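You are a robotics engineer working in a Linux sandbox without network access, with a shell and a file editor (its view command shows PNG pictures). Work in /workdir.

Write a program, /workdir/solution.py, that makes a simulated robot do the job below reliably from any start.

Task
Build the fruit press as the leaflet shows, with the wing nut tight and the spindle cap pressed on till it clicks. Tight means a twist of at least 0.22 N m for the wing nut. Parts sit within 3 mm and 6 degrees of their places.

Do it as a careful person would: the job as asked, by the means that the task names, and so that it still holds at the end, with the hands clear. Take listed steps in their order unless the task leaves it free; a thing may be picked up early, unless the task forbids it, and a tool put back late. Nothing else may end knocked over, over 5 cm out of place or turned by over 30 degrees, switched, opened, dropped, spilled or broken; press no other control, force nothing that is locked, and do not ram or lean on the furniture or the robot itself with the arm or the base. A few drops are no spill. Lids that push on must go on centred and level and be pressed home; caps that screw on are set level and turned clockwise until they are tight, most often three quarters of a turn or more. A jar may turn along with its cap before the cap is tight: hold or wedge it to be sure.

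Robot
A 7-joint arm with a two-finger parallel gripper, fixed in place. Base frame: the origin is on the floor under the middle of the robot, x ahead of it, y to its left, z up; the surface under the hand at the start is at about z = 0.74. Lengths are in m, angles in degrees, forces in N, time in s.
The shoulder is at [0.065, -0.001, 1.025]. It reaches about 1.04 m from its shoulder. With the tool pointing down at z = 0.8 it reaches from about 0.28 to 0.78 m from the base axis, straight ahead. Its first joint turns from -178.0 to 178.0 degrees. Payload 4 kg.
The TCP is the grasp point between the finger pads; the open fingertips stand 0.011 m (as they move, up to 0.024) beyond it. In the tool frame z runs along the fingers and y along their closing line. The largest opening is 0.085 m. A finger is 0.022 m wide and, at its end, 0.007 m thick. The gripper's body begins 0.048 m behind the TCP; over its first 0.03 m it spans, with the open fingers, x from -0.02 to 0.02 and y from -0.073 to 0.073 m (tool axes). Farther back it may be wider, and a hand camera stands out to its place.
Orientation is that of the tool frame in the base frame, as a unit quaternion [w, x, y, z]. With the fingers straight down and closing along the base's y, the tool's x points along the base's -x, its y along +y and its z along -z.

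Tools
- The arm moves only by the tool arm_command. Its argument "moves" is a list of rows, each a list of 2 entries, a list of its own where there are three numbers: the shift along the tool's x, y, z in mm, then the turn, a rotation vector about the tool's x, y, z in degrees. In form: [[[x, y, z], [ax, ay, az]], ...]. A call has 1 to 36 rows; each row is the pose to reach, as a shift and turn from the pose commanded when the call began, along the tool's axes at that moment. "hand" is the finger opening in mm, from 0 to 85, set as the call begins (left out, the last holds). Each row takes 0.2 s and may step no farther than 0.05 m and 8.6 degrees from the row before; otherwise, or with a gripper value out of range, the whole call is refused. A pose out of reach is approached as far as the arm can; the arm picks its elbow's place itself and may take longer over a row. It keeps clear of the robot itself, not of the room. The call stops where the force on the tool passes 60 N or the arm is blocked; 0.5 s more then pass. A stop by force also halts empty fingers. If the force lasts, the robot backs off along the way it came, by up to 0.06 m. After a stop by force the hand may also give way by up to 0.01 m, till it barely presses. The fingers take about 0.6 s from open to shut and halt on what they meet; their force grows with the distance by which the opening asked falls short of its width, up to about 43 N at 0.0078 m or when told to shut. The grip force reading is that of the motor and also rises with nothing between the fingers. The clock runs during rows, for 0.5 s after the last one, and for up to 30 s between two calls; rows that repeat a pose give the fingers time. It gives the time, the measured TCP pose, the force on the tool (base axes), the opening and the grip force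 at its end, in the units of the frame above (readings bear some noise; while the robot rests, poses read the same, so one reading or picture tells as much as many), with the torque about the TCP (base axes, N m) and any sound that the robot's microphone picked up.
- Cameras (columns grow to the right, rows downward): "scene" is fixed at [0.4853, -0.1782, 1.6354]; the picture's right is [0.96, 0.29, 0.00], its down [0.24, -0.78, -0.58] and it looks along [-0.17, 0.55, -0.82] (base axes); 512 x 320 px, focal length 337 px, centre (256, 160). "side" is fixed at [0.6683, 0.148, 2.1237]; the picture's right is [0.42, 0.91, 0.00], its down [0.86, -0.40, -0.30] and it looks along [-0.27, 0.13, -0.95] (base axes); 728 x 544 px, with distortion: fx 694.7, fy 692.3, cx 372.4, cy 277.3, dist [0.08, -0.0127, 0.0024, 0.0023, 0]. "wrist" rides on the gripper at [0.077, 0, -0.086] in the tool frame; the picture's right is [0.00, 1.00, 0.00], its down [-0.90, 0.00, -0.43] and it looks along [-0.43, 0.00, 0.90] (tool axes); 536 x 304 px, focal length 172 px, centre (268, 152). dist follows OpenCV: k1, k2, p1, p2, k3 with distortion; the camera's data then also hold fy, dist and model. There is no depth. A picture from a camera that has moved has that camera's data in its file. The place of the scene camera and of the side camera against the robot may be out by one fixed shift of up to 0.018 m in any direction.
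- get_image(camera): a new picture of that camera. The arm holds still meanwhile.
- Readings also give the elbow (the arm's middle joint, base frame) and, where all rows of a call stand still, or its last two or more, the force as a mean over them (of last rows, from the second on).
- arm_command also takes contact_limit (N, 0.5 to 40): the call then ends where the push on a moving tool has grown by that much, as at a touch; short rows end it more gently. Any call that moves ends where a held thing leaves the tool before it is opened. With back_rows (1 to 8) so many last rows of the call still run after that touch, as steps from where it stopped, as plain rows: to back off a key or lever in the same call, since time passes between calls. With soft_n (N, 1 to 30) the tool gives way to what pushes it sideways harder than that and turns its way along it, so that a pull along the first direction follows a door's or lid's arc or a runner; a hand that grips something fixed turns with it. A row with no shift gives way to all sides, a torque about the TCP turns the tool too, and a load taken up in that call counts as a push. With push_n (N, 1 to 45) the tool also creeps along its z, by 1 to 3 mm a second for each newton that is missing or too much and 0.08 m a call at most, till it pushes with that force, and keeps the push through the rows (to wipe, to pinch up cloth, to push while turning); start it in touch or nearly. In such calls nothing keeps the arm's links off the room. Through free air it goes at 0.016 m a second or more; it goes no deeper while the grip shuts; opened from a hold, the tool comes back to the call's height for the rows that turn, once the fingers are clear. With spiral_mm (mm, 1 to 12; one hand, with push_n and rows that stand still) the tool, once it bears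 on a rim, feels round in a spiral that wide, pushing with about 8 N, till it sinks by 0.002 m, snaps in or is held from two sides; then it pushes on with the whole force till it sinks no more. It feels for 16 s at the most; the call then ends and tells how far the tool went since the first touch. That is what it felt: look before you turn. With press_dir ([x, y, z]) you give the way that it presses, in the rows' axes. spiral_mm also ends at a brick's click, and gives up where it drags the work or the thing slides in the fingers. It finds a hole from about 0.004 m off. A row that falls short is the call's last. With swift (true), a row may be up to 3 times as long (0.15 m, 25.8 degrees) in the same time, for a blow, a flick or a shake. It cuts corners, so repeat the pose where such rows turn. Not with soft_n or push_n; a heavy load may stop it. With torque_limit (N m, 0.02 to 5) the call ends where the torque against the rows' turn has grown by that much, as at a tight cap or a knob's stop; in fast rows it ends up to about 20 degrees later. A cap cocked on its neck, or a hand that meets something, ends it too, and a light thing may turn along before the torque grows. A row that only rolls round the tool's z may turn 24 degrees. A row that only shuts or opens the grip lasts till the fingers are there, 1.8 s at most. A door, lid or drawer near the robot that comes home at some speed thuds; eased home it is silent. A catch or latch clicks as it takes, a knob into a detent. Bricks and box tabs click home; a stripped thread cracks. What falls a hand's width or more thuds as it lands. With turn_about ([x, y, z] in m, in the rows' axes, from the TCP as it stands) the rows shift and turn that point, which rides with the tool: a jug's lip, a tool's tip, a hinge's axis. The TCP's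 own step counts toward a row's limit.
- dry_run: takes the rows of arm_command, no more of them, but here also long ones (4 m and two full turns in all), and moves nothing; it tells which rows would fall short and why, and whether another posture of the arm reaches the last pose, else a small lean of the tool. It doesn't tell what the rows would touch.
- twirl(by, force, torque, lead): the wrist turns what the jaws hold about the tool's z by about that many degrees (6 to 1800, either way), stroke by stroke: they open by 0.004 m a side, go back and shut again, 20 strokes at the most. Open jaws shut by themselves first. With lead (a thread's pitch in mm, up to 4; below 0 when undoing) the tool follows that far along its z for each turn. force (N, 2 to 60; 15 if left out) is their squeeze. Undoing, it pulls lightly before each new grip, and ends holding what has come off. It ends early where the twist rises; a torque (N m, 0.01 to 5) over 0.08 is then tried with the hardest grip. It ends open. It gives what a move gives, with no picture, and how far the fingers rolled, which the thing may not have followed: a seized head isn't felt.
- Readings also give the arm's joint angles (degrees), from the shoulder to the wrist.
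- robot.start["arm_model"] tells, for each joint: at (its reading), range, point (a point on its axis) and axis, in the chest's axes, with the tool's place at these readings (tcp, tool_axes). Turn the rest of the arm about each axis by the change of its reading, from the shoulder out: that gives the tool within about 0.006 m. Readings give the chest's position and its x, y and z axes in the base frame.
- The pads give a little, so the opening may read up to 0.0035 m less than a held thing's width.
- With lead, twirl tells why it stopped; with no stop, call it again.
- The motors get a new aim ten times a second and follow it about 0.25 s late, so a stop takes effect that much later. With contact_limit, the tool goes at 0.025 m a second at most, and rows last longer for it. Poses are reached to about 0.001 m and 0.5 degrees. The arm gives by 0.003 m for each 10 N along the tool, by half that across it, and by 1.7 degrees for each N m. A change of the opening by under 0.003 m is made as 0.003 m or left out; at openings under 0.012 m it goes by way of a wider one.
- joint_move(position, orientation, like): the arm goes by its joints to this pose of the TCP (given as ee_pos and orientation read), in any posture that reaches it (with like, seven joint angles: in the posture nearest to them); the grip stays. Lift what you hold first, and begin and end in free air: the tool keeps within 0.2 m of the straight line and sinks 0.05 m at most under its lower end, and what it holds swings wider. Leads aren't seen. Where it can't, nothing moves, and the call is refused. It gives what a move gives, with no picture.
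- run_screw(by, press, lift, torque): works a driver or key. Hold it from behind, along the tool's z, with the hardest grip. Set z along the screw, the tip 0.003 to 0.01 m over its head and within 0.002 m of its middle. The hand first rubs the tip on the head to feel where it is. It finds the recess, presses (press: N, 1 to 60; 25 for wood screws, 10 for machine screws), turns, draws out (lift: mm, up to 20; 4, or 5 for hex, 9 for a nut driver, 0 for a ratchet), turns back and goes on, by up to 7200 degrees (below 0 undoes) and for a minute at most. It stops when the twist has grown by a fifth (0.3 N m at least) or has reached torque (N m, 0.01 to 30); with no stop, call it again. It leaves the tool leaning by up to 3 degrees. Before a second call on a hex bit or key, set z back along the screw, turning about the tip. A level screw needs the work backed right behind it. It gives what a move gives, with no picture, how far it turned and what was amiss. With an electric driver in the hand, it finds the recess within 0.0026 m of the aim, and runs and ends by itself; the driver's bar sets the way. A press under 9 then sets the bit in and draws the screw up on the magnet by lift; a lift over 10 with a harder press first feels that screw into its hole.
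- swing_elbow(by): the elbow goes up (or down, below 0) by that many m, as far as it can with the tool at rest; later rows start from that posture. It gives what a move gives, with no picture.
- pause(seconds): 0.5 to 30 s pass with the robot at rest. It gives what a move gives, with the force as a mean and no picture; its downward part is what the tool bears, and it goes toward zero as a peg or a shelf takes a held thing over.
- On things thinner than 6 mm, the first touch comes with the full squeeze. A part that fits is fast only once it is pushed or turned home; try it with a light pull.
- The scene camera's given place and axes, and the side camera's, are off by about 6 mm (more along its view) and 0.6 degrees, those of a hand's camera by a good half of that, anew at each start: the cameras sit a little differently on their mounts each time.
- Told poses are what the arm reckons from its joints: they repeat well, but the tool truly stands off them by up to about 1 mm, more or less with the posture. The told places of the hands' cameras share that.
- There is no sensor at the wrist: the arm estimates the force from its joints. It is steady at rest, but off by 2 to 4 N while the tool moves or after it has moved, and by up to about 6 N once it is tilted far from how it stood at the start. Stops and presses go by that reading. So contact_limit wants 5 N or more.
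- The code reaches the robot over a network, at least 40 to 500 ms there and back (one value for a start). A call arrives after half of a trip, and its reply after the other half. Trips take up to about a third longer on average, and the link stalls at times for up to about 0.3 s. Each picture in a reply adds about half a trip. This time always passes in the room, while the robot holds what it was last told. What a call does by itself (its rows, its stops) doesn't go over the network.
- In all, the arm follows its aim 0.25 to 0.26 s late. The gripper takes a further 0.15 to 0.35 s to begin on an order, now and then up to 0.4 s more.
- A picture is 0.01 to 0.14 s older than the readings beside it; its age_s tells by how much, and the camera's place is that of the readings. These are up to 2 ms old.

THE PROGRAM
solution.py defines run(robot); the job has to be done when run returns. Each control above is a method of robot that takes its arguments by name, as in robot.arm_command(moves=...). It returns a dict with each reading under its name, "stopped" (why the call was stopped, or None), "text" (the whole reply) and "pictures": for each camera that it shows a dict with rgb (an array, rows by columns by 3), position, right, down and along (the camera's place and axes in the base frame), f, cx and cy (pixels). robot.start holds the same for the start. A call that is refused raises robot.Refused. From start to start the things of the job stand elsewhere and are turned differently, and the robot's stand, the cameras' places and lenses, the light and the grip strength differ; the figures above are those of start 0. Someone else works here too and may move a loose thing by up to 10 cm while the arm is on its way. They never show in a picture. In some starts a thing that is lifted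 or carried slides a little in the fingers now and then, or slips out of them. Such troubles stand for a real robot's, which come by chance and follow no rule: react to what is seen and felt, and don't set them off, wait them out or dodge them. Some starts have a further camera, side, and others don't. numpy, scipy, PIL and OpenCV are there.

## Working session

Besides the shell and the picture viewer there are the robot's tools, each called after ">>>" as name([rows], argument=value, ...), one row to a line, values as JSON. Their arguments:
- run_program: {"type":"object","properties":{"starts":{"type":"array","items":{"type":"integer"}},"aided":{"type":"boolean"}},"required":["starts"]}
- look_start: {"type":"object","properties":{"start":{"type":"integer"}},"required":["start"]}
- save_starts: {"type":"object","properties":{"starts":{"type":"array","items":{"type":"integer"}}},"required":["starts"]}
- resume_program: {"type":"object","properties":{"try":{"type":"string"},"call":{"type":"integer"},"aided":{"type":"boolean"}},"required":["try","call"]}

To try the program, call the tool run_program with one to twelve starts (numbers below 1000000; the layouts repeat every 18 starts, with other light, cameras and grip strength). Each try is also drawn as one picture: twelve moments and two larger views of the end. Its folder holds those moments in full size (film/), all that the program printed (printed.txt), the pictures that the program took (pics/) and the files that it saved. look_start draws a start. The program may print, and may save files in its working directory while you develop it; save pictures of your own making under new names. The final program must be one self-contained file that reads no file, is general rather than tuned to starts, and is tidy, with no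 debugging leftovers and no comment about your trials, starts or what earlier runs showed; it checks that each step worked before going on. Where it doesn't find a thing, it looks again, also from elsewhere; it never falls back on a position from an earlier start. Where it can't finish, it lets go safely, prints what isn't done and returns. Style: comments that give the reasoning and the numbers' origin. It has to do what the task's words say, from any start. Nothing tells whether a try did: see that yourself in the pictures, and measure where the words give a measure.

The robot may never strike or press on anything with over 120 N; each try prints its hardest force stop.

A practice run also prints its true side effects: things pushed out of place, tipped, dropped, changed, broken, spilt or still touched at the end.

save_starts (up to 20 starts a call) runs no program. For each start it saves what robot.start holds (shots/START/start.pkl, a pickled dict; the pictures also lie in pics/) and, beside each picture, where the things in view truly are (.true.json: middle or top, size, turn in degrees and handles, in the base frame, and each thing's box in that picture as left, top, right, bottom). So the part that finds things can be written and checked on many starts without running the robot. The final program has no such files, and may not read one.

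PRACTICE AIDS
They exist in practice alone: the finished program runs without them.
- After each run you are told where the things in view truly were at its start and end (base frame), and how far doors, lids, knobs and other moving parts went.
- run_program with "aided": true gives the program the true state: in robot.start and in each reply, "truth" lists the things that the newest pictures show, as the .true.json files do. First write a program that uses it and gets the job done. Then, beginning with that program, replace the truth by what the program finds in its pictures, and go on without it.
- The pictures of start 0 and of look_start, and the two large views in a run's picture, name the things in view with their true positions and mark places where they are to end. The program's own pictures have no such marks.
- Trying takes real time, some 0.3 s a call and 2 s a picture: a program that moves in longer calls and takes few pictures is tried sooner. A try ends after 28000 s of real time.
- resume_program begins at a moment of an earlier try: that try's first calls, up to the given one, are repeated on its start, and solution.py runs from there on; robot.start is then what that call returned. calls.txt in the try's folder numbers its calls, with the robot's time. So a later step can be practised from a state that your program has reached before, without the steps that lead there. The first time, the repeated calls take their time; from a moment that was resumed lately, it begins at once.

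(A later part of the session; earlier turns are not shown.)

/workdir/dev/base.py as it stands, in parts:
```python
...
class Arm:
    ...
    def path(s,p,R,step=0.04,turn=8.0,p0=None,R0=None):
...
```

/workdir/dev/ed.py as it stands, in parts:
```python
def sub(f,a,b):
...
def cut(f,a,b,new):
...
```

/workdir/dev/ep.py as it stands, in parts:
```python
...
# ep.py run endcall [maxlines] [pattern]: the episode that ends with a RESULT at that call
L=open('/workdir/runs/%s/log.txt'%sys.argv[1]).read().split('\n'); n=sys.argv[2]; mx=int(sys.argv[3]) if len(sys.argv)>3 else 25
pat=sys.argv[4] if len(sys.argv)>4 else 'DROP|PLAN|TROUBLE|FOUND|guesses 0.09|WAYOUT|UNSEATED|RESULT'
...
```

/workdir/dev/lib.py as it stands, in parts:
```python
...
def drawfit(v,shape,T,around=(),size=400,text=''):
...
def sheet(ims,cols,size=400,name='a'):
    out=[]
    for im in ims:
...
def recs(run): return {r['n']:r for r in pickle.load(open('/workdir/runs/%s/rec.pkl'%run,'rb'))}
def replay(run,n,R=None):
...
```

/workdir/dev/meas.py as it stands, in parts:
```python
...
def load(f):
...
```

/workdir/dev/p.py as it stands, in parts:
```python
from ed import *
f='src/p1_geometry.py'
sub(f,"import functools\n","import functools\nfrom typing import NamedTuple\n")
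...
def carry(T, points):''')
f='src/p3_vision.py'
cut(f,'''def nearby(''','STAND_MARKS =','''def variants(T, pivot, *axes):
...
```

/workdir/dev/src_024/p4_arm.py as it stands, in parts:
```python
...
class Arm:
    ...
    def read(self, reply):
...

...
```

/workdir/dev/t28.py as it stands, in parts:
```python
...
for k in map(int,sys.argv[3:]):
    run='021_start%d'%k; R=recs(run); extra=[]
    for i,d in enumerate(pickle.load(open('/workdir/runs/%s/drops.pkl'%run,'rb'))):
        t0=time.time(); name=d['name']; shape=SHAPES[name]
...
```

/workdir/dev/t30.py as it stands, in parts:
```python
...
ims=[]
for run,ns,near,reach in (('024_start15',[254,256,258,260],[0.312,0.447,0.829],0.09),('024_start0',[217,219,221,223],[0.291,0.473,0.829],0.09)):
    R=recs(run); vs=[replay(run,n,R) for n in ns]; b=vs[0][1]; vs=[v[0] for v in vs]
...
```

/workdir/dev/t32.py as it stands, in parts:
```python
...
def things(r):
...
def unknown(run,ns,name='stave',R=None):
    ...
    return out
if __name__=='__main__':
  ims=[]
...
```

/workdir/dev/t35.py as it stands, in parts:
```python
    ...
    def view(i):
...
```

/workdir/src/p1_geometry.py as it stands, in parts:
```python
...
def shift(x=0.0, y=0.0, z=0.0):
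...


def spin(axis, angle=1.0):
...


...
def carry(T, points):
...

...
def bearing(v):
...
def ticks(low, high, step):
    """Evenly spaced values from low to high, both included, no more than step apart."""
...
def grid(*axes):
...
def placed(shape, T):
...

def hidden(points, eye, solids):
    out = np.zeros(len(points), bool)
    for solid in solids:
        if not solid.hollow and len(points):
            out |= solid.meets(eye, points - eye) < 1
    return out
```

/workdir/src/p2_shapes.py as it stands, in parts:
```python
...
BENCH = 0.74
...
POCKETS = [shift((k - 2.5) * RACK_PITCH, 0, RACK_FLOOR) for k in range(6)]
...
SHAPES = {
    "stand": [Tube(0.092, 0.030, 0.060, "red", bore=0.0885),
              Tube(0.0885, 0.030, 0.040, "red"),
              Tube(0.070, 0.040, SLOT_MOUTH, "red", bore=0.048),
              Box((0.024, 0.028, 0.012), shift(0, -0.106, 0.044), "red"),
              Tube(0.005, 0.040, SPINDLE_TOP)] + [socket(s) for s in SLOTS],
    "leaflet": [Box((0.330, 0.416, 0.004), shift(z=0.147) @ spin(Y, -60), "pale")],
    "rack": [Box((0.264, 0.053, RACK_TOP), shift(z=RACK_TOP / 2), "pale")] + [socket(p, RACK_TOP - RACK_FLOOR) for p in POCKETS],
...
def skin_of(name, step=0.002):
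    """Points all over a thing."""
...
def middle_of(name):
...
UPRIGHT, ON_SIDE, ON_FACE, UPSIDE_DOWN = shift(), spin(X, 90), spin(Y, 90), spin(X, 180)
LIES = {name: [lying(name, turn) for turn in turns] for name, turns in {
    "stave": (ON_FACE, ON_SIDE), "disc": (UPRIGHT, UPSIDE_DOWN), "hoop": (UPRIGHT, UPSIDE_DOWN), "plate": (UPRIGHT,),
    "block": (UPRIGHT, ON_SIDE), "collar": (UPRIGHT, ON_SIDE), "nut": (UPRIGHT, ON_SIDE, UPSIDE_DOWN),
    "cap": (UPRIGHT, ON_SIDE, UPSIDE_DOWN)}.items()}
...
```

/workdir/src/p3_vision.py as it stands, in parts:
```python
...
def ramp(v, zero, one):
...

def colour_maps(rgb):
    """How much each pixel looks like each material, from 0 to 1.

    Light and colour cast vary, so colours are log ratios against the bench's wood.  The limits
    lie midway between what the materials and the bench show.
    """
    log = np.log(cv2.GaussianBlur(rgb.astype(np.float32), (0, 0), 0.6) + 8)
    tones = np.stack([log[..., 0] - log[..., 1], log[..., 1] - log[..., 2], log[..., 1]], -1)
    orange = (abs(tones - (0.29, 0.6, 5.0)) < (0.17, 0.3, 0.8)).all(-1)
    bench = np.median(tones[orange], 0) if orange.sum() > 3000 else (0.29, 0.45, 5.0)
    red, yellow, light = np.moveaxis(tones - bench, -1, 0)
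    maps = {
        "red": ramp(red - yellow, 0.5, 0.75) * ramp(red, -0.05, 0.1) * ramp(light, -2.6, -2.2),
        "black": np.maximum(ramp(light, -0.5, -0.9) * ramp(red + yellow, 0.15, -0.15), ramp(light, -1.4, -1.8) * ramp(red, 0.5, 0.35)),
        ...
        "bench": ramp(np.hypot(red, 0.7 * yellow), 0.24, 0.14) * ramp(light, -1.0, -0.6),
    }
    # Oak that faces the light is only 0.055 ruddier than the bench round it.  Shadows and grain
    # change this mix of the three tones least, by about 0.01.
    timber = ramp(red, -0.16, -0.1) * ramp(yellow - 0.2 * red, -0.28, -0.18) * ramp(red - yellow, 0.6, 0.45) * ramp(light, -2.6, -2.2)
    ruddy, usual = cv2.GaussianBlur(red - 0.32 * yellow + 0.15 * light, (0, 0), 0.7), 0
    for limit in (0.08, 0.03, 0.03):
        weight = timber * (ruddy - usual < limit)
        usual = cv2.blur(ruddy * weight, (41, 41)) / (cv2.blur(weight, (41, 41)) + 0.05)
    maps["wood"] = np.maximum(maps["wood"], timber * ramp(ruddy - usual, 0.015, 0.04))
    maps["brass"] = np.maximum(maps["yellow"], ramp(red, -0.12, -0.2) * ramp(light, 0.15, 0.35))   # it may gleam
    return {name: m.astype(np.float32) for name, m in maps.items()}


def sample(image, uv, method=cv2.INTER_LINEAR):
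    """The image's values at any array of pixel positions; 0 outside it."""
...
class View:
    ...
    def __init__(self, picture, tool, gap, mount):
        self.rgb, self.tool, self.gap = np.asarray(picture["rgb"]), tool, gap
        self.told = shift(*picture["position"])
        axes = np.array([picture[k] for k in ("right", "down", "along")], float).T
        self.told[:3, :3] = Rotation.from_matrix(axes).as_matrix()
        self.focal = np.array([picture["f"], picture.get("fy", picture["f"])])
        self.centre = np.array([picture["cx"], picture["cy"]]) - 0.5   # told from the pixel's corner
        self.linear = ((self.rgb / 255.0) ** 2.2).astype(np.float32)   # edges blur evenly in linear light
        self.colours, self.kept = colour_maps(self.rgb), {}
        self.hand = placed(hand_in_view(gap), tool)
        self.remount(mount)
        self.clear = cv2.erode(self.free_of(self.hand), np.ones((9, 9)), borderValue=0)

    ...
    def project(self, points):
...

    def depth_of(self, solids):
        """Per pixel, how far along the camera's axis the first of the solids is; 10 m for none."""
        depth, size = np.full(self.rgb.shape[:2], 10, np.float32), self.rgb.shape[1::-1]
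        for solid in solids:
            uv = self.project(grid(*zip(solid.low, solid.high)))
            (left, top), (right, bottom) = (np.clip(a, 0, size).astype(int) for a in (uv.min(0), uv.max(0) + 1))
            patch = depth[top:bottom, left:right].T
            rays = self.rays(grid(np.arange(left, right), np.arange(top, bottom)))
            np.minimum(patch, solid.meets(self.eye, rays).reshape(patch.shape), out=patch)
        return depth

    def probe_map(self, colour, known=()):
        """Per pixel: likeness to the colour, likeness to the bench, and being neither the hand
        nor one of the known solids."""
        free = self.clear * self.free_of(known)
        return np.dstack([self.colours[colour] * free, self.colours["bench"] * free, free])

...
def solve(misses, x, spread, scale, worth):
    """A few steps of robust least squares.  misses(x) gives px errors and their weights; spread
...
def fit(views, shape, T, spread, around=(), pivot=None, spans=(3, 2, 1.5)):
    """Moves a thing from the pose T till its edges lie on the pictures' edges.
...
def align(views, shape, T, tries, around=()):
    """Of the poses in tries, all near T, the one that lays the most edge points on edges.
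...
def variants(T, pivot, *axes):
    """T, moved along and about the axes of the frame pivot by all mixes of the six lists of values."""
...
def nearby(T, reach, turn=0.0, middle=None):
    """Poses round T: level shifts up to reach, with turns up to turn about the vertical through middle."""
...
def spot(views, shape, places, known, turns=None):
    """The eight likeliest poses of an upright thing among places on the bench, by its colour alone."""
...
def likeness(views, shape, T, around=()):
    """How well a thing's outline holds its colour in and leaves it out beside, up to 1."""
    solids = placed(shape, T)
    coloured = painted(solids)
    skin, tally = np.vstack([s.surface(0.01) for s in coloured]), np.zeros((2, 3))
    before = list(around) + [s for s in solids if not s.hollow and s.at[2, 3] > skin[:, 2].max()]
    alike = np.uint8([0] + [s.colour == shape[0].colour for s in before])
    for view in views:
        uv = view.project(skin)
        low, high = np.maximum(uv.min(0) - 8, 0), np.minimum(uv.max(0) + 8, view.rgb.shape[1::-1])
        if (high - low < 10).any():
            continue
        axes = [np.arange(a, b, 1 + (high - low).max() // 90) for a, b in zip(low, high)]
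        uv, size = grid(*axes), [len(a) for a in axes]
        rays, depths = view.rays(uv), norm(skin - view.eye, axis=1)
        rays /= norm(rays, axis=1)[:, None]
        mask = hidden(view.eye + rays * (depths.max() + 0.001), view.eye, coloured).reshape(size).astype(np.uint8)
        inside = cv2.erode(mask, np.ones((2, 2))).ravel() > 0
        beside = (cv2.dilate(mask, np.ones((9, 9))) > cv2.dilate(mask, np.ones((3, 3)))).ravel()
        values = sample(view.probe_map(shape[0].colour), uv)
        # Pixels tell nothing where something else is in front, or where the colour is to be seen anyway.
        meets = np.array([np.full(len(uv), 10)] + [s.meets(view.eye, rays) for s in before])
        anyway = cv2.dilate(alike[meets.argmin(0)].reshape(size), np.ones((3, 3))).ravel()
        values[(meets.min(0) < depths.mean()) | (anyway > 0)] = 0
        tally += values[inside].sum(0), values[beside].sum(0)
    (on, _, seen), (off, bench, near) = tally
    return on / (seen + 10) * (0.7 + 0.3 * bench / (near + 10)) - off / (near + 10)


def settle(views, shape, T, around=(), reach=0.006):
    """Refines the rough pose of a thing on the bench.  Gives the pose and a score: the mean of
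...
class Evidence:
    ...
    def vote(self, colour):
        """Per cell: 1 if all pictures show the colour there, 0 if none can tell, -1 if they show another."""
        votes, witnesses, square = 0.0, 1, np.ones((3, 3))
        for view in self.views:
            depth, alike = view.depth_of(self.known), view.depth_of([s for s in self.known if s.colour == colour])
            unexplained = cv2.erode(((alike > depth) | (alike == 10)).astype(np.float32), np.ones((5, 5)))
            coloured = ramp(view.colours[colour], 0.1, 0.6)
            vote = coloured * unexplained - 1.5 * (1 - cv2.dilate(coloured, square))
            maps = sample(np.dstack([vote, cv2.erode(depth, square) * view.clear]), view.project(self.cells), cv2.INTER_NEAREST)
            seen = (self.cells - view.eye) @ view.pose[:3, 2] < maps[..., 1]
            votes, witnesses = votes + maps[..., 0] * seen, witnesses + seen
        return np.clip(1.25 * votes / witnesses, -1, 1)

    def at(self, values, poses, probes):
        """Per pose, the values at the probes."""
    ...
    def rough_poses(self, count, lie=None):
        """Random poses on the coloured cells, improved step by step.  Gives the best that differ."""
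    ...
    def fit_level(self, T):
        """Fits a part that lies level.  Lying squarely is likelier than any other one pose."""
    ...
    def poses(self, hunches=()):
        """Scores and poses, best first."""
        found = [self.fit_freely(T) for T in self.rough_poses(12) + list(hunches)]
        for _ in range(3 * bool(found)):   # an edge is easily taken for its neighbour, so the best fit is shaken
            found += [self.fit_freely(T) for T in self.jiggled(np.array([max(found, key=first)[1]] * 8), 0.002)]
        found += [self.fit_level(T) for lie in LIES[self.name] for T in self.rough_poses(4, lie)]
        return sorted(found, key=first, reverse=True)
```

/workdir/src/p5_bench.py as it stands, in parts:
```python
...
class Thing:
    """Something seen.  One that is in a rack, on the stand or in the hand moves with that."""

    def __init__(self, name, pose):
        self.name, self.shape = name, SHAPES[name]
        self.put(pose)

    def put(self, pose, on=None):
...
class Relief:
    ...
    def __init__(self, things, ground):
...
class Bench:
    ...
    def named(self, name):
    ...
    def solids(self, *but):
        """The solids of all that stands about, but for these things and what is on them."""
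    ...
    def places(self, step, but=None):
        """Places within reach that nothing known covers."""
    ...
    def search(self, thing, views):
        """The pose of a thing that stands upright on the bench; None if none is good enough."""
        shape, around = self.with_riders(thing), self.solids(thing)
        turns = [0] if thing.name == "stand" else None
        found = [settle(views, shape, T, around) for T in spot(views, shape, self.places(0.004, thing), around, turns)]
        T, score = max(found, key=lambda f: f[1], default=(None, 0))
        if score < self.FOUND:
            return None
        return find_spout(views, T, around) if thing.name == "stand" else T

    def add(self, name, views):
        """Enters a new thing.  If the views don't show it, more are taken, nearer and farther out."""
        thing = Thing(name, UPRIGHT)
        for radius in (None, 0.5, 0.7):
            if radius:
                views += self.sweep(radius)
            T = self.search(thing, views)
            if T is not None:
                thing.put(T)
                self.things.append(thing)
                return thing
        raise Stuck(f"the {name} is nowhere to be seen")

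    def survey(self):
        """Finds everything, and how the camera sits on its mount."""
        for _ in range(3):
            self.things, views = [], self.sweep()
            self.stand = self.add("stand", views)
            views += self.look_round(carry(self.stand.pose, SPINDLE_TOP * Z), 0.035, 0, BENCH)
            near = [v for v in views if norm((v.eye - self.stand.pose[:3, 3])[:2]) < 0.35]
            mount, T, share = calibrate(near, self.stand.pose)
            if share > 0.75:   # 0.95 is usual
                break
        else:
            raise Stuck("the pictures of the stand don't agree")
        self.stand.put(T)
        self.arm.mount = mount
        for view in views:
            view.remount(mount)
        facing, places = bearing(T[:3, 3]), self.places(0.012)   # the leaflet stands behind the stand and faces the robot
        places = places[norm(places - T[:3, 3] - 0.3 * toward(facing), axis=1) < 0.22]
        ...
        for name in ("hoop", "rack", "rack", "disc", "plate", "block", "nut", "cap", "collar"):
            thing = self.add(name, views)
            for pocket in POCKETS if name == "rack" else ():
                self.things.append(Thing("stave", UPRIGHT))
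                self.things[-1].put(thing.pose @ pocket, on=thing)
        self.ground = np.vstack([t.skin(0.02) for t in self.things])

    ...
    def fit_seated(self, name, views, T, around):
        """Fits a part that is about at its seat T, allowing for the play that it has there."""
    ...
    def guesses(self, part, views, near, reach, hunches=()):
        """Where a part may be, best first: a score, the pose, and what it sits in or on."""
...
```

```bash
sleep 100; cat /tmp/o1.txt /tmp/o2.txt | grep "^5"; cd /workdir/dev; cat > ds.py <<'E'
# dataset of fallen parts: (run, name, wide view numbers, hint, truth dict)
from lib import *
from t32 import things, unknown
def episodes(runs):
    for run in runs:
        R=recs(run); ns=sorted(R)
        if run.startswith('021'):
            for d in pickle.load(open('/workdir/runs/%s/drops.pkl'%run,'rb')):
                yield run,d['name'],d['wide'],d['hint'][:3,3],d['truth']
            continue
        L=open('/workdir/runs/%s/log.txt'%run).read().split('\n'); seen=[]
        for i,l in enumerate(L):
            if ' FIND ' in l and '...' in l and any('Slipped' in k for k in L[i-4:i]):
                name=l.split()[3]; g=next((k for k in L[i:] if 'guesses 0.24' in k),None)
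                if not g: continue
                import re
                wide=eval(re.search(r'\[[\d, ]+\]',g).group(0)); hint=np.array([float(x) for x in re.search(r'\[(.*?)\]',l).group(1).split()])
                U=[x for x in unknown(run,wide,name,R) if all(norm(np.subtract(x['centre'],s))>0.006 for s in seen)]
                x=min(U,key=lambda x:norm((x['centre']-hint)[:2])) if U else None
                if x: seen.append(x['centre'])
                yield run,name,wide,hint,x
RUNS=['021_start%d'%k for k in (1,3,4,6,9,10,12)]+['025_start%d'%k for k in (19,21,22,25,26,27,29)]+['024_start0','024_start3','022_start8']
if __name__=='__main__':
    D=list(episodes(RUNS)); pickle.dump(D,open('D.pkl','wb'))
    from collections import Counter
    print(len(D),Counter(d[1] for d in D))
    for i,d in enumerate(D):
        if d[1]=='stave' and d[4]: print(i,d[0][2:].replace('_start','.'),d[4]['centre'][2],d[4]['tilt'],end=' | ')
E
python3 ds.py
```

```text
5.19 sta 66/21 hoo 83/19 rac 69/41 rac 65/41 dis 87/27 pla 82/31 blo 72/33 nut 75/33 cap 81/43 col 74/26 49s
5.22 sta 68/21 hoo 86/15 rac 70/47 rac 68/47 dis 85/33 pla 85/45 blo 83/33 nut 75/41 cap 84/40 col 77/27 52s
5.25 sta 59/19 hoo 89/9 rac 68/48 rac 65/48 dis 60/12 pla 75/33 blo 81/33 nut 62/36 cap 64/26 col 76/24 64s
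5.21 sta 68/18 hoo 90/11 rac 68/47 rac 65/47 dis 90/21 pla 86/38 blo 89/37 nut 75/38 cap 75/37 col 72/35 54s
5.24 sta 70/72 ERR83 hoo 89/21 rac 73/47 rac 53/47 ERR31 dis 85/26 pla 86/28 blo 90/32 nut 63/39 cap 82/0 col 82/33 55s
5.26 sta 65/18 hoo 84/12 rac 71/42 rac 63/42 dis 85/21 pla 69/32 blo 87/36 nut 66/21 cap 76/33 col 81/30 54s
115 Counter({'stave': 58, 'collar': 11, 'plate': 10, 'nut': 9, 'cap': 9, 'disc': 6, 'hoop': 6, 'block': 6})
0 1.1 0.829 0 | 2 1.1 0.8 79 | 7 1.3 0.767 90 | 8 1.3 0.745 90 | 16 1.4 0.794 4 | 18 1.4 0.793 9 | 19 1.4 0.793 0 | 26 1.6 0.745 90 | 28 1.6 0.767 90 | 29 1.6 0.829 0 | 30 1.6 0.833 33 | 31 1.6 0.751 90 | 32 1.6 0.793 0 | 33 1.6 0.781 42 | 38 1.9 0.793 0 | 39 1.9 0.751 90 | 40 1.9 0.808 89 | 41 1.9 0.814 107 | 42 1.9 0.766 90 | 48 1.10 0.829 0 | 49 1.10 0.793 0 | 50 1.10 0.745 90 | 54 1.12 0.808 87 | 55 1.12 0.808 89 | 56 1.12 0.802 89 | 57 1.12 0.829 0 | 58 1.12 0.745 90 | 62 5.19 0.829 0 | 64 5.19 0.829 0 | 65 5.19 0.745 90 | 66 5.19 0.829 0 | 67 5.19 0.751 90 | 68 5.19 0.809 0 | 72 5.21 0.751 90 | 73 5.21 0.745 90 | 74 5.21 0.84 23 | 75 5.21 0.745 90 | 76 5.21 0.829 0 | 80 5.22 0.802 88 | 81 5.22 0.745 90 | 82 5.22 0.745 90 | 83 5.22 0.745 90 | 85 5.22 0.829 0 | 91 5.25 0.835 36 | 92 5.25 0.745 90 | 97 5.26 0.829 0 | 98 5.26 0.818 56 | 101 5.27 0.787 0 | 107 5.29 0.833 33 | 108 5.29 0.808 88 | 109 5.29 0.745 90 | 112 4.0 0.787 0 | 
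```

```bash
cd /workdir/dev; cat > /tmp/e.py <<'E'
from ed import *
sub('src/p5_bench.py','''    def __init__(self, name, pose):
        self.name, self.shape = name, SHAPES[name]
        self.put(pose)
''','''    def __init__(self, name, pose, on=None):
        self.name, self.shape = name, SHAPES[name]
        self.put(pose, on)
''')
sub('src/p5_bench.py','''        found = [settle(views, shape, T, around) for T in spot(views, shape, self.places(0.004, thing), around, turns)]
''','''        poses = spot(views, shape, self.places(0.004, thing), around, turns)
        if thing.name == "rack":   # its colour hardly tells where along its length it is
            poses += [align(views, shape, T, variants(T, T, ticks(-0.07, 0.07, 0.002), ticks(-0.006, 0.006, 0.002), 0, 0, 0, ticks(-3, 3, 1)), around)
                      for T in poses[:3]]
        found = [settle(views, shape, T, around) for T in poses]
''')
sub('src/p5_bench.py','''        thing = Thing(name, UPRIGHT)
        for radius''','''        thing = Thing(name, UPRIGHT)
        self.things += [thing] + [Thing("stave", pocket, on=thing) for pocket in POCKETS if name == "rack"]
        for radius''')
sub('src/p5_bench.py','''                thing.put(T)
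                self.things.append(thing)
                return thing
''','''                thing.put(T)
                return thing
''')
sub('src/p5_bench.py','''            thing = self.add(name, views)
            for pocket in POCKETS if name == "rack" else ():
                self.things.append(Thing("stave", UPRIGHT))
                self.things[-1].put(thing.pose @ pocket, on=thing)
''','''            self.add(name, views)
''')
sub('src/p1_geometry.py','''def hidden(points, eye, solids):
    out = np.zeros(len(points), bool)
    for solid in solids:
        if not solid.hollow and len(points):
            out |= solid.meets(eye, points - eye) < 1
    return out
''','''def in_sight(solids, eye, rays):
    """The solids that may be met by a bundle of rays: those near the cone that holds it."""
    rays = rays / norm(rays, axis=1)[:, None]
    axis = rays.sum(0) / norm(rays.sum(0))
    cone = np.arccos((rays @ axis).min().clip(-1, 1))
    ways = np.array([s.at[:3, 3] - eye for s in solids]).reshape(-1, 3)
    far = norm(ways, axis=1)
    off = far * np.sin((np.arccos((ways @ axis / far).clip(-1, 1)) - cone).clip(0, np.pi / 2))
    return [s for s, miss in zip(solids, off) if miss < s.bound and not s.hollow]


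def hidden(points, eye, solids):
    out = np.zeros(len(points), bool)
    for solid in in_sight(solids, eye, points - eye) if len(points) else ():
        out |= solid.meets(eye, points - eye) < 1
    return out
''')
sub('src/p3_vision.py','''    alike = np.uint8([0] + [s.colour == shape[0].colour for s in before])
''','')
sub('src/p3_vision.py','''        meets = np.array([np.full(len(uv), 10)] + [s.meets(view.eye, rays) for s in before])
''','''        others = in_sight(before, view.eye, rays)
        meets = np.array([np.full(len(uv), 10)] + [s.meets(view.eye, rays) for s in others])
        alike = np.uint8([0] + [s.colour == shape[0].colour for s in others])
''')
sub('src/p3_vision.py',"if not s.hollow and s.at[2, 3]","if s.at[2, 3]")
E
python3 - <<'E'
import sys; sys.path.insert(0,'.'); exec(open('/tmp/e.py').read())
E
(python3 t35.py 025_start27 024_start17 & python3 -m cProfile -o /tmp/prof t35.py 025_start24 025_start19; wait); python3 -c "
import pstats;pstats.Stats('/tmp/prof').sort_stats('cumtime').print_stats(22)" | cut -c1-130 | tail -24
```

```text
5.27 sta 0/15 hoo 79/13 rac 79/56 rac 78/56 dis 85/22 pla 74/33 blo 71/33 nut 59/21 cap 72/48 col 71/31 65s
5.24 sta 70/72 ERR83 hoo 89/21 rac 88/72 rac 84/72 dis 85/26 pla 86/28 blo 90/35 nut 63/39 cap 82/0 col 82/25 68s
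4.17 sta 0/21 hoo 83/15 rac 82/65 rac 81/65 dis 91/25 pla 82/46 blo 77/34 nut 74/36 cap 80/45 col 86/31 57s
5.19 sta 66/21 hoo 83/19 rac 81/49 rac 79/49 dis 87/27 pla 82/31 blo 72/33 nut 75/33 cap 81/42 col 73/26 59s
    534/1    0.012    0.000  129.513  129.513 {built-in method builtins.exec}
        1    0.001    0.001  129.513  129.513 t35.py:1(<module>)
        2    0.001    0.000  127.213   63.606 t35.py:4(survey)
        2    0.001    0.001  127.176   63.588 /workdir/src/p5_bench.py:231(survey)
       21    0.001    0.000  120.904    5.757 /workdir/src/p5_bench.py:218(add)
       21    0.004    0.000  120.902    5.757 /workdir/src/p5_bench.py:204(search)
       21    0.048    0.002   74.754    3.560 /workdir/src/p3_vision.py:258(spot)
      448    0.764    0.002   73.179    0.163 /workdir/src/p3_vision.py:272(score)
    12024    9.963    0.001   71.644    0.006 /workdir/src/p3_vision.py:275(<genexpr>)
      159    0.001    0.000   37.410    0.235 t35.py:13(st)
      159    0.014    0.000   37.408    0.235 /workdir/src/p3_vision.py:333(settle)
    58210   35.624    0.001   35.624    0.001 /workdir/src/p3_vision.py:67(project)
   217751   27.421    0.000   27.421    0.000 {method 'reduce' of 'numpy.ufunc' objects}
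     5704    0.442    0.000   21.808    0.004 /workdir/src/p3_vision.py:109(edges)
      177    0.107    0.001   19.932    0.113 /workdir/src/p3_vision.py:161(fit)
      189    2.647    0.014   18.639    0.099 /workdir/src/p3_vision.py:188(align)
    14075    0.359    0.000   18.384    0.001 /workdir/src/p3_vision.py:38(sample)
     8873    0.037    0.000   16.898    0.002 {method 'mean' of 'numpy.ndarray' objects}
    47804    0.238    0.000   15.692    0.000 /workdir/src/p1_geometry.py:148(edges)
    14075   14.584    0.001   14.584    0.001 {remap}
    39560    1.376    0.000   12.041    0.000 /workdir/src/p1_geometry.py:171(local_edges)
```

```bash
cd /workdir/dev; cat > t36.py <<'E'
from lib import *
D=pickle.load(open('D.pkl','rb')); shape=SHAPES['stave']; out=[]
for i,(run,name,wide,hint,x) in enumerate(D):
    if name!='stave' or not x or x['tilt']!=90 or x['centre'][2]>0.752: continue
    R=recs(run); vs=[replay(run,n,R) for n in wide]; b=vs[0][1]; vs=[v[0] for v in vs]; known=b.solids()
    lie=LIES['stave'][int(x['centre'][2]>0.748)]; c=np.r_[x['centre'][:2],BENCH]
    T,sh=max((fit(vs,shape,align(vs,shape,T,nearby(T,0.003,8,c),known),(0.003,0.003,0,0,0,8),known,shift(*c)) for T in [shift(*c)@spin(Z,a)@lie for a in range(0,180,15)]),key=lambda r:r[1])
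    P=shift(*carry(T,middle_of('stave')))@spin(Z,bearing(T[:3,2])); w,h=(0.011,0.005) if x['centre'][2]<0.748 else (0.005,0.011)
    ins=carry(P,grid(ticks(-.04,.04,.004),ticks(-w*.5,w*.5,.002),[h])); out_=carry(P,grid(ticks(-.04,.04,.004),[-w-.016,-w-.012,w+.012,w+.016],[-h]))
    row=[]
    for v in vs:
        log=np.log(cv2.GaussianBlur(v.rgb.astype(np.float32),(0,0),0.6)+8); tones=np.stack([log[...,0]-log[...,1],log[...,1]-log[...,2],log[...,1]],-1)
        ok=lambda p:(sample(v.clear,v.project(p))>0.9)&~hidden(p,v.eye,known)
        a,bb=ins[ok(ins)],out_[ok(out_)]
        if len(a)>20 and len(bb)>20:
            A,B=sample(tones,v.project(a)),sample(tones,v.project(bb)); d=np.median(A,0)-np.median(B,0); row.append(d); out.append((d,B-np.median(B,0)))
    print(i,x['centre'][2],'share %.2f like %.2f'%(sh,likeness(vs,shape,T,known)),*[np.round(100*d).astype(int).tolist() for d in row],flush=True)
d=np.array([o[0] for o in out]); N=np.vstack([o[1] for o in out]); N=N[(abs(N)<[0.1,0.15,0.4]).all(1)]
C=np.cov(N.T); print(d.mean(0),d.std(0),np.sqrt(np.diag(C))); w=np.linalg.solve(C+0.3*np.cov(d.T),d.mean(0)); w/=w[0]; print(w,(d@w).round(3),(N@w).std()); w=np.array([1,-0.32,0.15]); print((d@w).round(3),(N@w).std())
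E
python3 t36.py
```

```text
8 0.745 share 0.62 like 0.83 [10, 3, -15] [7, 2, -12] [9, 4, -15] [11, 5, -18]
26 0.745 share 0.84 like 0.95 [13, 6, -23] [8, 0, -18] [10, 3, -17] [11, 8, -16]
31 0.751 share 0.80 like 0.85 [7, 5, -4] [5, 0, -12] [6, 2, 0] [8, 5, 1]
39 0.751 share 0.88 like 0.61 [0, -3, 10] [0, 0, 1] [2, 2, 8] [2, 5, 11]
50 0.745 share 0.76 like 0.77 [9, 4, -15] [9, 4, -15] [9, 5, -14] [9, 6, -15]
58 0.745 share 0.67 like 0.58 [11, 4, -20] [7, 3, -9] [9, 6, -4] [8, 5, 0]
65 0.745 share 0.72 like 0.69 [11, 11, 2] [9, 5, -1] [8, 5, -1] [11, 10, 4]
67 0.751 share 0.82 like 0.70 [5, 4, 12] [3, -1, 23] [0, -7, 21] [6, 6, 19]
72 0.751 share 0.78 like 0.56 [10, 2, -15] [9, -2, -10] [8, 1, -5] [13, 4, -32]
73 0.745 share 0.70 like 0.65 [11, 5, -18] [11, 4, -20] [10, 3, -17] [12, 9, -21]
75 0.745 share 0.75 like 0.75 [14, 5, -27] [13, 1, -27] [13, 2, -27] [16, 10, -28]
81 0.745 share 0.77 like 0.62 [8, 8, -10] [6, 2, -10] [5, 5, -8] [8, 5, -13]
82 0.745 share 0.73 like 0.84 [8, 4, -9] [8, 4, -13] [7, 2, -9] [7, 4, -7]
83 0.745 share 0.76 like 0.60 [10, 7, -13] [10, 4, -16] [8, 4, -11] [10, 5, -17]
92 0.745 share 0.72 like 0.76 [8, 4, -15] [8, 5, -15] [9, 7, -17] [9, 4, -16]
109 0.745 share 0.61 like 0.17 [4, 3, -3] [4, 4, -4] [4, 3, -4] [3, 3, -3]
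[ 0.0808  0.0387 -0.0927] [0.0335 0.0289 0.1164] [0.0303 0.0316 0.1188]
[ 1.     -0.21    0.1679] [0.065 0.045 0.056 0.071 0.08  0.054 0.061 0.07  0.056 0.029 0.051 0.067 0.02  0.001 0.033 0.028 0.058 0.057 0.057 0.055 0.067 0.047 0.069 0.068 0.086 0.079 0.067 0.092 0.064 0.073 0.051 0.083 0.073
 0.073 0.073 0.069 0.067 0.071 0.064 0.069 0.087 0.082 0.078 0.092 0.048 0.042 0.028 0.05  0.051 0.049 0.049 0.046 0.061 0.066 0.05  0.059 0.047 0.047 0.05  0.059 0.026 0.023 0.03  0.018] 0.014133521969756502
[0.065 0.045 0.055 0.069 0.077 0.058 0.061 0.064 0.051 0.031 0.049 0.062 0.021 0.    0.03  0.021 0.057 0.056 0.053 0.052 0.067 0.045 0.063 0.062 0.073 0.074 0.062 0.08  0.057 0.069 0.055 0.073 0.073
 0.076 0.073 0.071 0.064 0.07  0.063 0.063 0.086 0.086 0.08  0.086 0.04  0.042 0.024 0.047 0.048 0.047 0.048 0.043 0.055 0.065 0.048 0.056 0.045 0.044 0.046 0.057 0.024 0.019 0.027 0.015] 0.013765809284542437
```

```bash
cd /workdir/dev; grep -E "^9(0[5-9]|1[0-2]) " ../runs/025_start22/log.txt | sed -E 's/ d0\.[0-9]+ j6.*j3 -?[0-9]+//' | cut -c1-200; cat > t37.py <<'E'
from lib import *
ims=[]
for run,n in (('025_start22',911),):
    R=recs(run); v,b=replay(run,n,R); t=b.named('nut')[0]; ar=b.solids(t)
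    T,sh=b.fit_seated('nut',[v],t.pose,ar); print(sh,likeness([v],t.shape,T,ar))
    ims+=[drawfit(v,t.shape,t.pose,ar,300),drawfit(v,t.shape,T,ar,300)]
    u=v.project(t.middle); x0,y0=(u-37).astype(int); ims.append(cv2.resize((255*v.colours['black'][y0:y0+75,x0:x0+75]).astype(np.uint8),None,fx=4,fy=4)[...,None].repeat(3,2))
for s in (19,25,27,29):
  run='025_start%d'%s; R=recs(run)
  for l in open('/workdir/runs/%s/log.txt'%run):
    if 'follow nut' in l and ' 0.93' in l: print(s,l[:120].strip())
sheet(ims,3,300)
E
python3 t37.py
```

```text
905 2087.1    send 1 0  [0.4668, 0.4559, 0.9516] err [-0.2, 1.1, 0.9] 0.3 F [2.7, 0.3, -1.0] Tz -0.02 gap 0.0259 
906 2089.5    send 9 None {'torque_limit': 0.3} [0.4658, 0.455, 0.9513] err [-1.2, 0.2, 1.5] 73.6 F [0.4, -0.5, 0.2] Tz 0.05 gap 0.024 ['stopped in row 6: the torque grew by the amount asked; the c']
907 2090.7    send 3 None  [0.4658, 0.4551, 0.9513] err [0.0, 0.1, 0.0] 1.0 F [2.2, 0.1, -1.0] Tz 0.51 gap 0.024 
908 2091.9    send 1 0.036000000000000004  [0.4658, 0.455, 0.9513] err [0.0, 0.0, 0.0] 0.3 F [1.5, -0.3, -1.2] Tz 0.22 gap 0.0365 
909 2093.3    send 4 None  [0.4653, 0.4545, 0.996] err [-0.5, -0.6, 0.7] 0.3 F [-0.3, 0.4, -0.8] Tz 0.04 gap 0.0365 
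910 2095.2    send 4 0.085  [0.4666, 0.4552, 0.9947] err [-0.3, 0.4, -0.1] 0.6 F [-0.2, 0.8, 0.0] Tz 0.13 gap 0.0848 
911 2095.2  follow stand True share 0.62 ([0.4, 0.1, -0.0], [0.0, 0.0, 0.2]) [0.4672 0.4545 0.8473] ([0.476, 0.464, 0.847], 131.0, 0, [0.74, 0.955])
911 2095.2  follow nut False share 0.62 ([0.0, -0.0, 0.0], [0.0, 0.0, 0.0]) [0.4671 0.4545 0.9343] 
911 2095.2 TROUBLE Missed the nut is not where it should be
912 2096.7    send 1 0.0908  [0.4666, 0.4552, 0.9947] err [-0.3, 0.4, -0.1] 0.6 F [-0.2, 0.8, 0.1] Tz 0.13 gap 0.0848 
912 2096.7 FIND nut ... [0.4671 0.4545 0.9343] 0 
0.5671641791044776 0.13264050673249278
25 700 1651.3  follow nut True share 0.59 ([-0.6, 0.1, 0.4], [-0.0, -0.0, 24.1]) [0.4376 0.4848 0.9349]
27 596 1466.9  follow nut True share 0.61 ([-0.1, 0.1, 0.4], [0.0, 0.0, 23.5]) [0.4587 0.452  0.9347]
```

View /workdir/v/a.png

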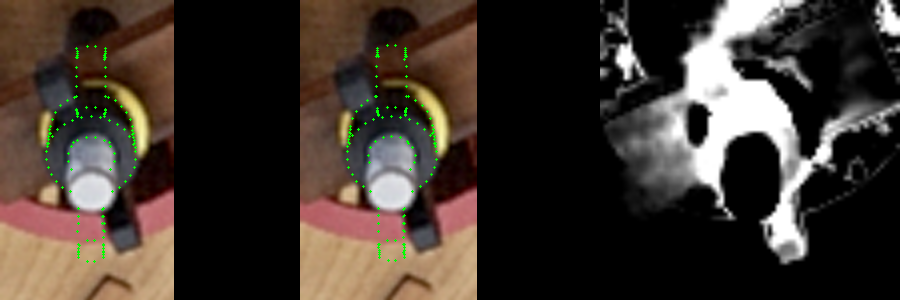

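```bash
cd /workdir/dev; cat > t38.py <<'E'
# recall of guesses() in the wide views of all recorded falls: t38.py out part nparts [ids]
from lib import *
D=pickle.load(open('D.pkl','rb')); res={}
ids=[int(a) for a in sys.argv[4:]] or [i for i,d in enumerate(D) if d[4]]
for i in ids[int(sys.argv[2])::int(sys.argv[3])]:
    run,name,wide,hint,x=D[i]; t0=time.time()
    R=recs(run); vs=[replay(run,n,R) for n in wide]; b=vs[0][1]; vs=[v[0] for v in vs]
    J=b.guesses(Thing(name,UPRIGHT),vs,np.r_[hint[:2],BENCH],0.24)
    def err(T):
        p=carry(T,skin_of(name,0.004)); return norm((p.min(0)+p.max(0))[:2]/2-x['centre'][:2]) if name in('plate','disc') else norm(carry(T,middle_of(name))-x['centre'])
    others=[d[4]['centre'] for d in D if d[0]==run and d[1]==name and d[4] and d[4] is not x]
    good=[s for s,T,h in J if err(T)<(0.02 if name in('plate','disc') else 0.006)]
    bad=[s for s,T,h in J if err(T)>0.04 and all(norm(carry(T,middle_of(name))-o)>0.04 for o in others)]
    res[i]=(name,max(good,default=0),max(bad,default=0),time.time()-t0)
    pickle.dump(res,open('/tmp/%s_%s.pkl'%(sys.argv[1],sys.argv[2]),'wb'))
E
cat > r38.sh <<'E'
#!/bin/bash
o=$1; shift; cd /workdir/dev; rm -f /tmp/${o}_*.pkl
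OMP_NUM_THREADS=1 python3 t38.py $o 0 2 "$@" & OMP_NUM_THREADS=1 python3 t38.py $o 1 2 "$@"; wait
python3 - $o <<'P'
import sys,pickle,glob,numpy as np
r={}
for f in glob.glob('/tmp/%s_*.pkl'%sys.argv[1]): r.update(pickle.load(open(f,'rb')))
print(' '.join('%d%s:%.0f/%.0f'%(i,v[0][0],100*v[1],100*v[2]) for i,v in sorted(r.items()) if v[1]<0.55 or v[2]>0.4 or len(r)<30))
print(len(r),'top',sum(v[1]>v[2] for v in r.values()),'median',np.median([v[1] for v in r.values()]).round(2),'time',np.mean([v[3] for v in r.values()]).round(1))
P
E
chmod +x r38.sh; time ./r38.sh base
```

```text
0s:88/41 8s:0/22 9h:0/16 16s:66/51 19s:85/73 22b:91/59 28s:80/44 33s:0/50 34c:0/23 38s:0/36 41s:47/58 42s:0/26 45c:0/34 48s:86/61 49s:87/53 56s:0/22 57s:71/60 59c:0/22 70b:0/28 76s:86/44 80s:51/35 81s:0/25 91s:63/42 100b:55/47 107s:67/44 108s:0/45 109s:0/47 111c:0/35
91 top 76 median 0.77 time 7.4
real	5m49.317s
user	10m37.483s
sys	0m27.693s
```

```bash
cd /workdir/dev; cat > /tmp/e.py <<'E'
from ed import *
f='src/p3_vision.py'
sub(f,'def colour_maps(rgb):','def colour_maps(rgb, patch):')
sub(f,'''    lie midway between what the materials and the bench show.
''','''    lie midway between what the materials and the bench show.  patch is a piece of the bench,
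    in px, that is much larger than a stave.
''')
sub(f,"cv2.blur(ruddy * weight, (41, 41)) / (cv2.blur(weight, (41, 41)) + 0.05)","cv2.blur(ruddy * weight, (patch, patch)) / (cv2.blur(weight, (patch, patch)) + 0.05)")
sub(f,"colour_maps(self.rgb), {}","colour_maps(self.rgb, int(0.12 * picture[\"f\"] / (self.told[2, 3] - BENCH))), {}")
cut(f,"    def depth_of(self, solids):","    def probe_map(",'''    def expect(self, solids, colour):
        """What the known solids leave to be explained.  Per pixel: how far along the camera's axis
        the first of them is (10 m for none), likeness to the colour, and whether that tells anything."""
        size = self.rgb.shape[1::-1]
        depth, telling = np.full(size[::-1], 10, np.float32), np.ones(size[::-1], np.float32)
        for solid in solids:
            uv = self.project(grid(*zip(solid.low, solid.high)))
            (left, top), (right, bottom) = (np.clip(a, 0, size).astype(int) for a in (uv.min(0), uv.max(0) + 1))
            box = np.s_[top:bottom, left:right]
            meets = solid.meets(self.eye, self.rays(grid(np.arange(left, right), np.arange(top, bottom)))).reshape(right - left, bottom - top).T
            telling[box][meets < depth[box]] = solid.colour not in (colour, None)   # steel and print show any colour
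            depth[box] = np.minimum(depth[box], meets)
        seen = self.colours[colour]
        if colour == "wood":   # before something known, oak need not differ from the bench
            seen = np.maximum(seen, self.colours["bench"] * (cv2.dilate(depth, np.ones((5, 5))) < 10))
        return depth, seen, cv2.erode(telling, np.ones((3, 3)))

''')
cut(f,"        votes, witnesses, square = 0.0","            seen = (self.cells",'''        votes, witnesses, square = 0.0, 1, np.ones((3, 3))
        for view in self.views:
            depth, coloured, telling = view.expect(self.known, colour)
            coloured = ramp(coloured, 0.1, 0.6)
            vote = coloured * cv2.erode(telling, square) - 1.5 * (1 - cv2.dilate(coloured, square))
            maps = sample(np.dstack([vote, cv2.erode(depth, square) * view.clear]), view.project(self.cells), cv2.INTER_NEAREST)
''')
sub(f,'''        alike = np.uint8([0] + [s.colour == shape[0].colour for s in others])
''','''        alike = np.uint8([0] + [s.colour in (shape[0].colour, None) for s in others])
        if shape[0].colour == "wood":
            backed = cv2.erode((meets.min(0) < 10).astype(np.uint8).reshape(size), np.ones((5, 5))).ravel()
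            values[:, 0] = np.maximum(values[:, 0], values[:, 1] * backed)
''')
sub('src/p2_shapes.py','@ spin(Y, -60), "pale")]','@ spin(Y, -60))]')
sub(f,'''        found += [self.fit_level(T) for lie in LIES[self.name] for T in self.rough_poses(4, lie)]
''','''        places = self.cells[::2, ::2, 0].reshape(-1, 3) * (1, 1, 0) + BENCH * Z if self.cell < 0.003 else self.cells[..., 0, :].reshape(-1, 3) * (1, 1, 0) + BENCH * Z
        for lie in LIES[self.name]:
            poses = self.rough_poses(4, lie) + [T @ lie for T in spot(self.views, placed(self.shape, lie), places, self.known)[:4]]
            found += [self.fit_level(T) for T in poses]
''')
E
python3 - <<'E'
import sys; sys.path.insert(0,'.'); exec(open('/tmp/e.py').read())
E
grep -n "is_round" ../src/*.py | cut -c1-140; ./r38.sh a 8 9 33 34 38 41 42 45 56 59 70 80 81 108 109 111 68 91
```

```text
../src/p3_vision.py:261:def is_round(shape, T):
../src/p3_vision.py:291:    if turns is None and not is_round(shape, UPRIGHT):
../src/p3_vision.py:347:    turn = 0 if is_round(shape, T) else min(15, np.degrees(4 * reach / size))
../src/p5_bench.py:261:            turns = 0 if is_round(shape, UPRIGHT) else ticks(-90, 90, 2)
8s:75/34 9h:23/7 33s:69/52 34c:71/22 38s:0/41 41s:49/40 42s:0/43 45c:66/33 56s:48/34 59c:0/24 68s:72/36 70b:0/55 80s:71/34 81s:73/35 91s:65/43 108s:68/35 109s:0/37 111c:0/22
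18 top 12 median 0.57 time 10.2
```

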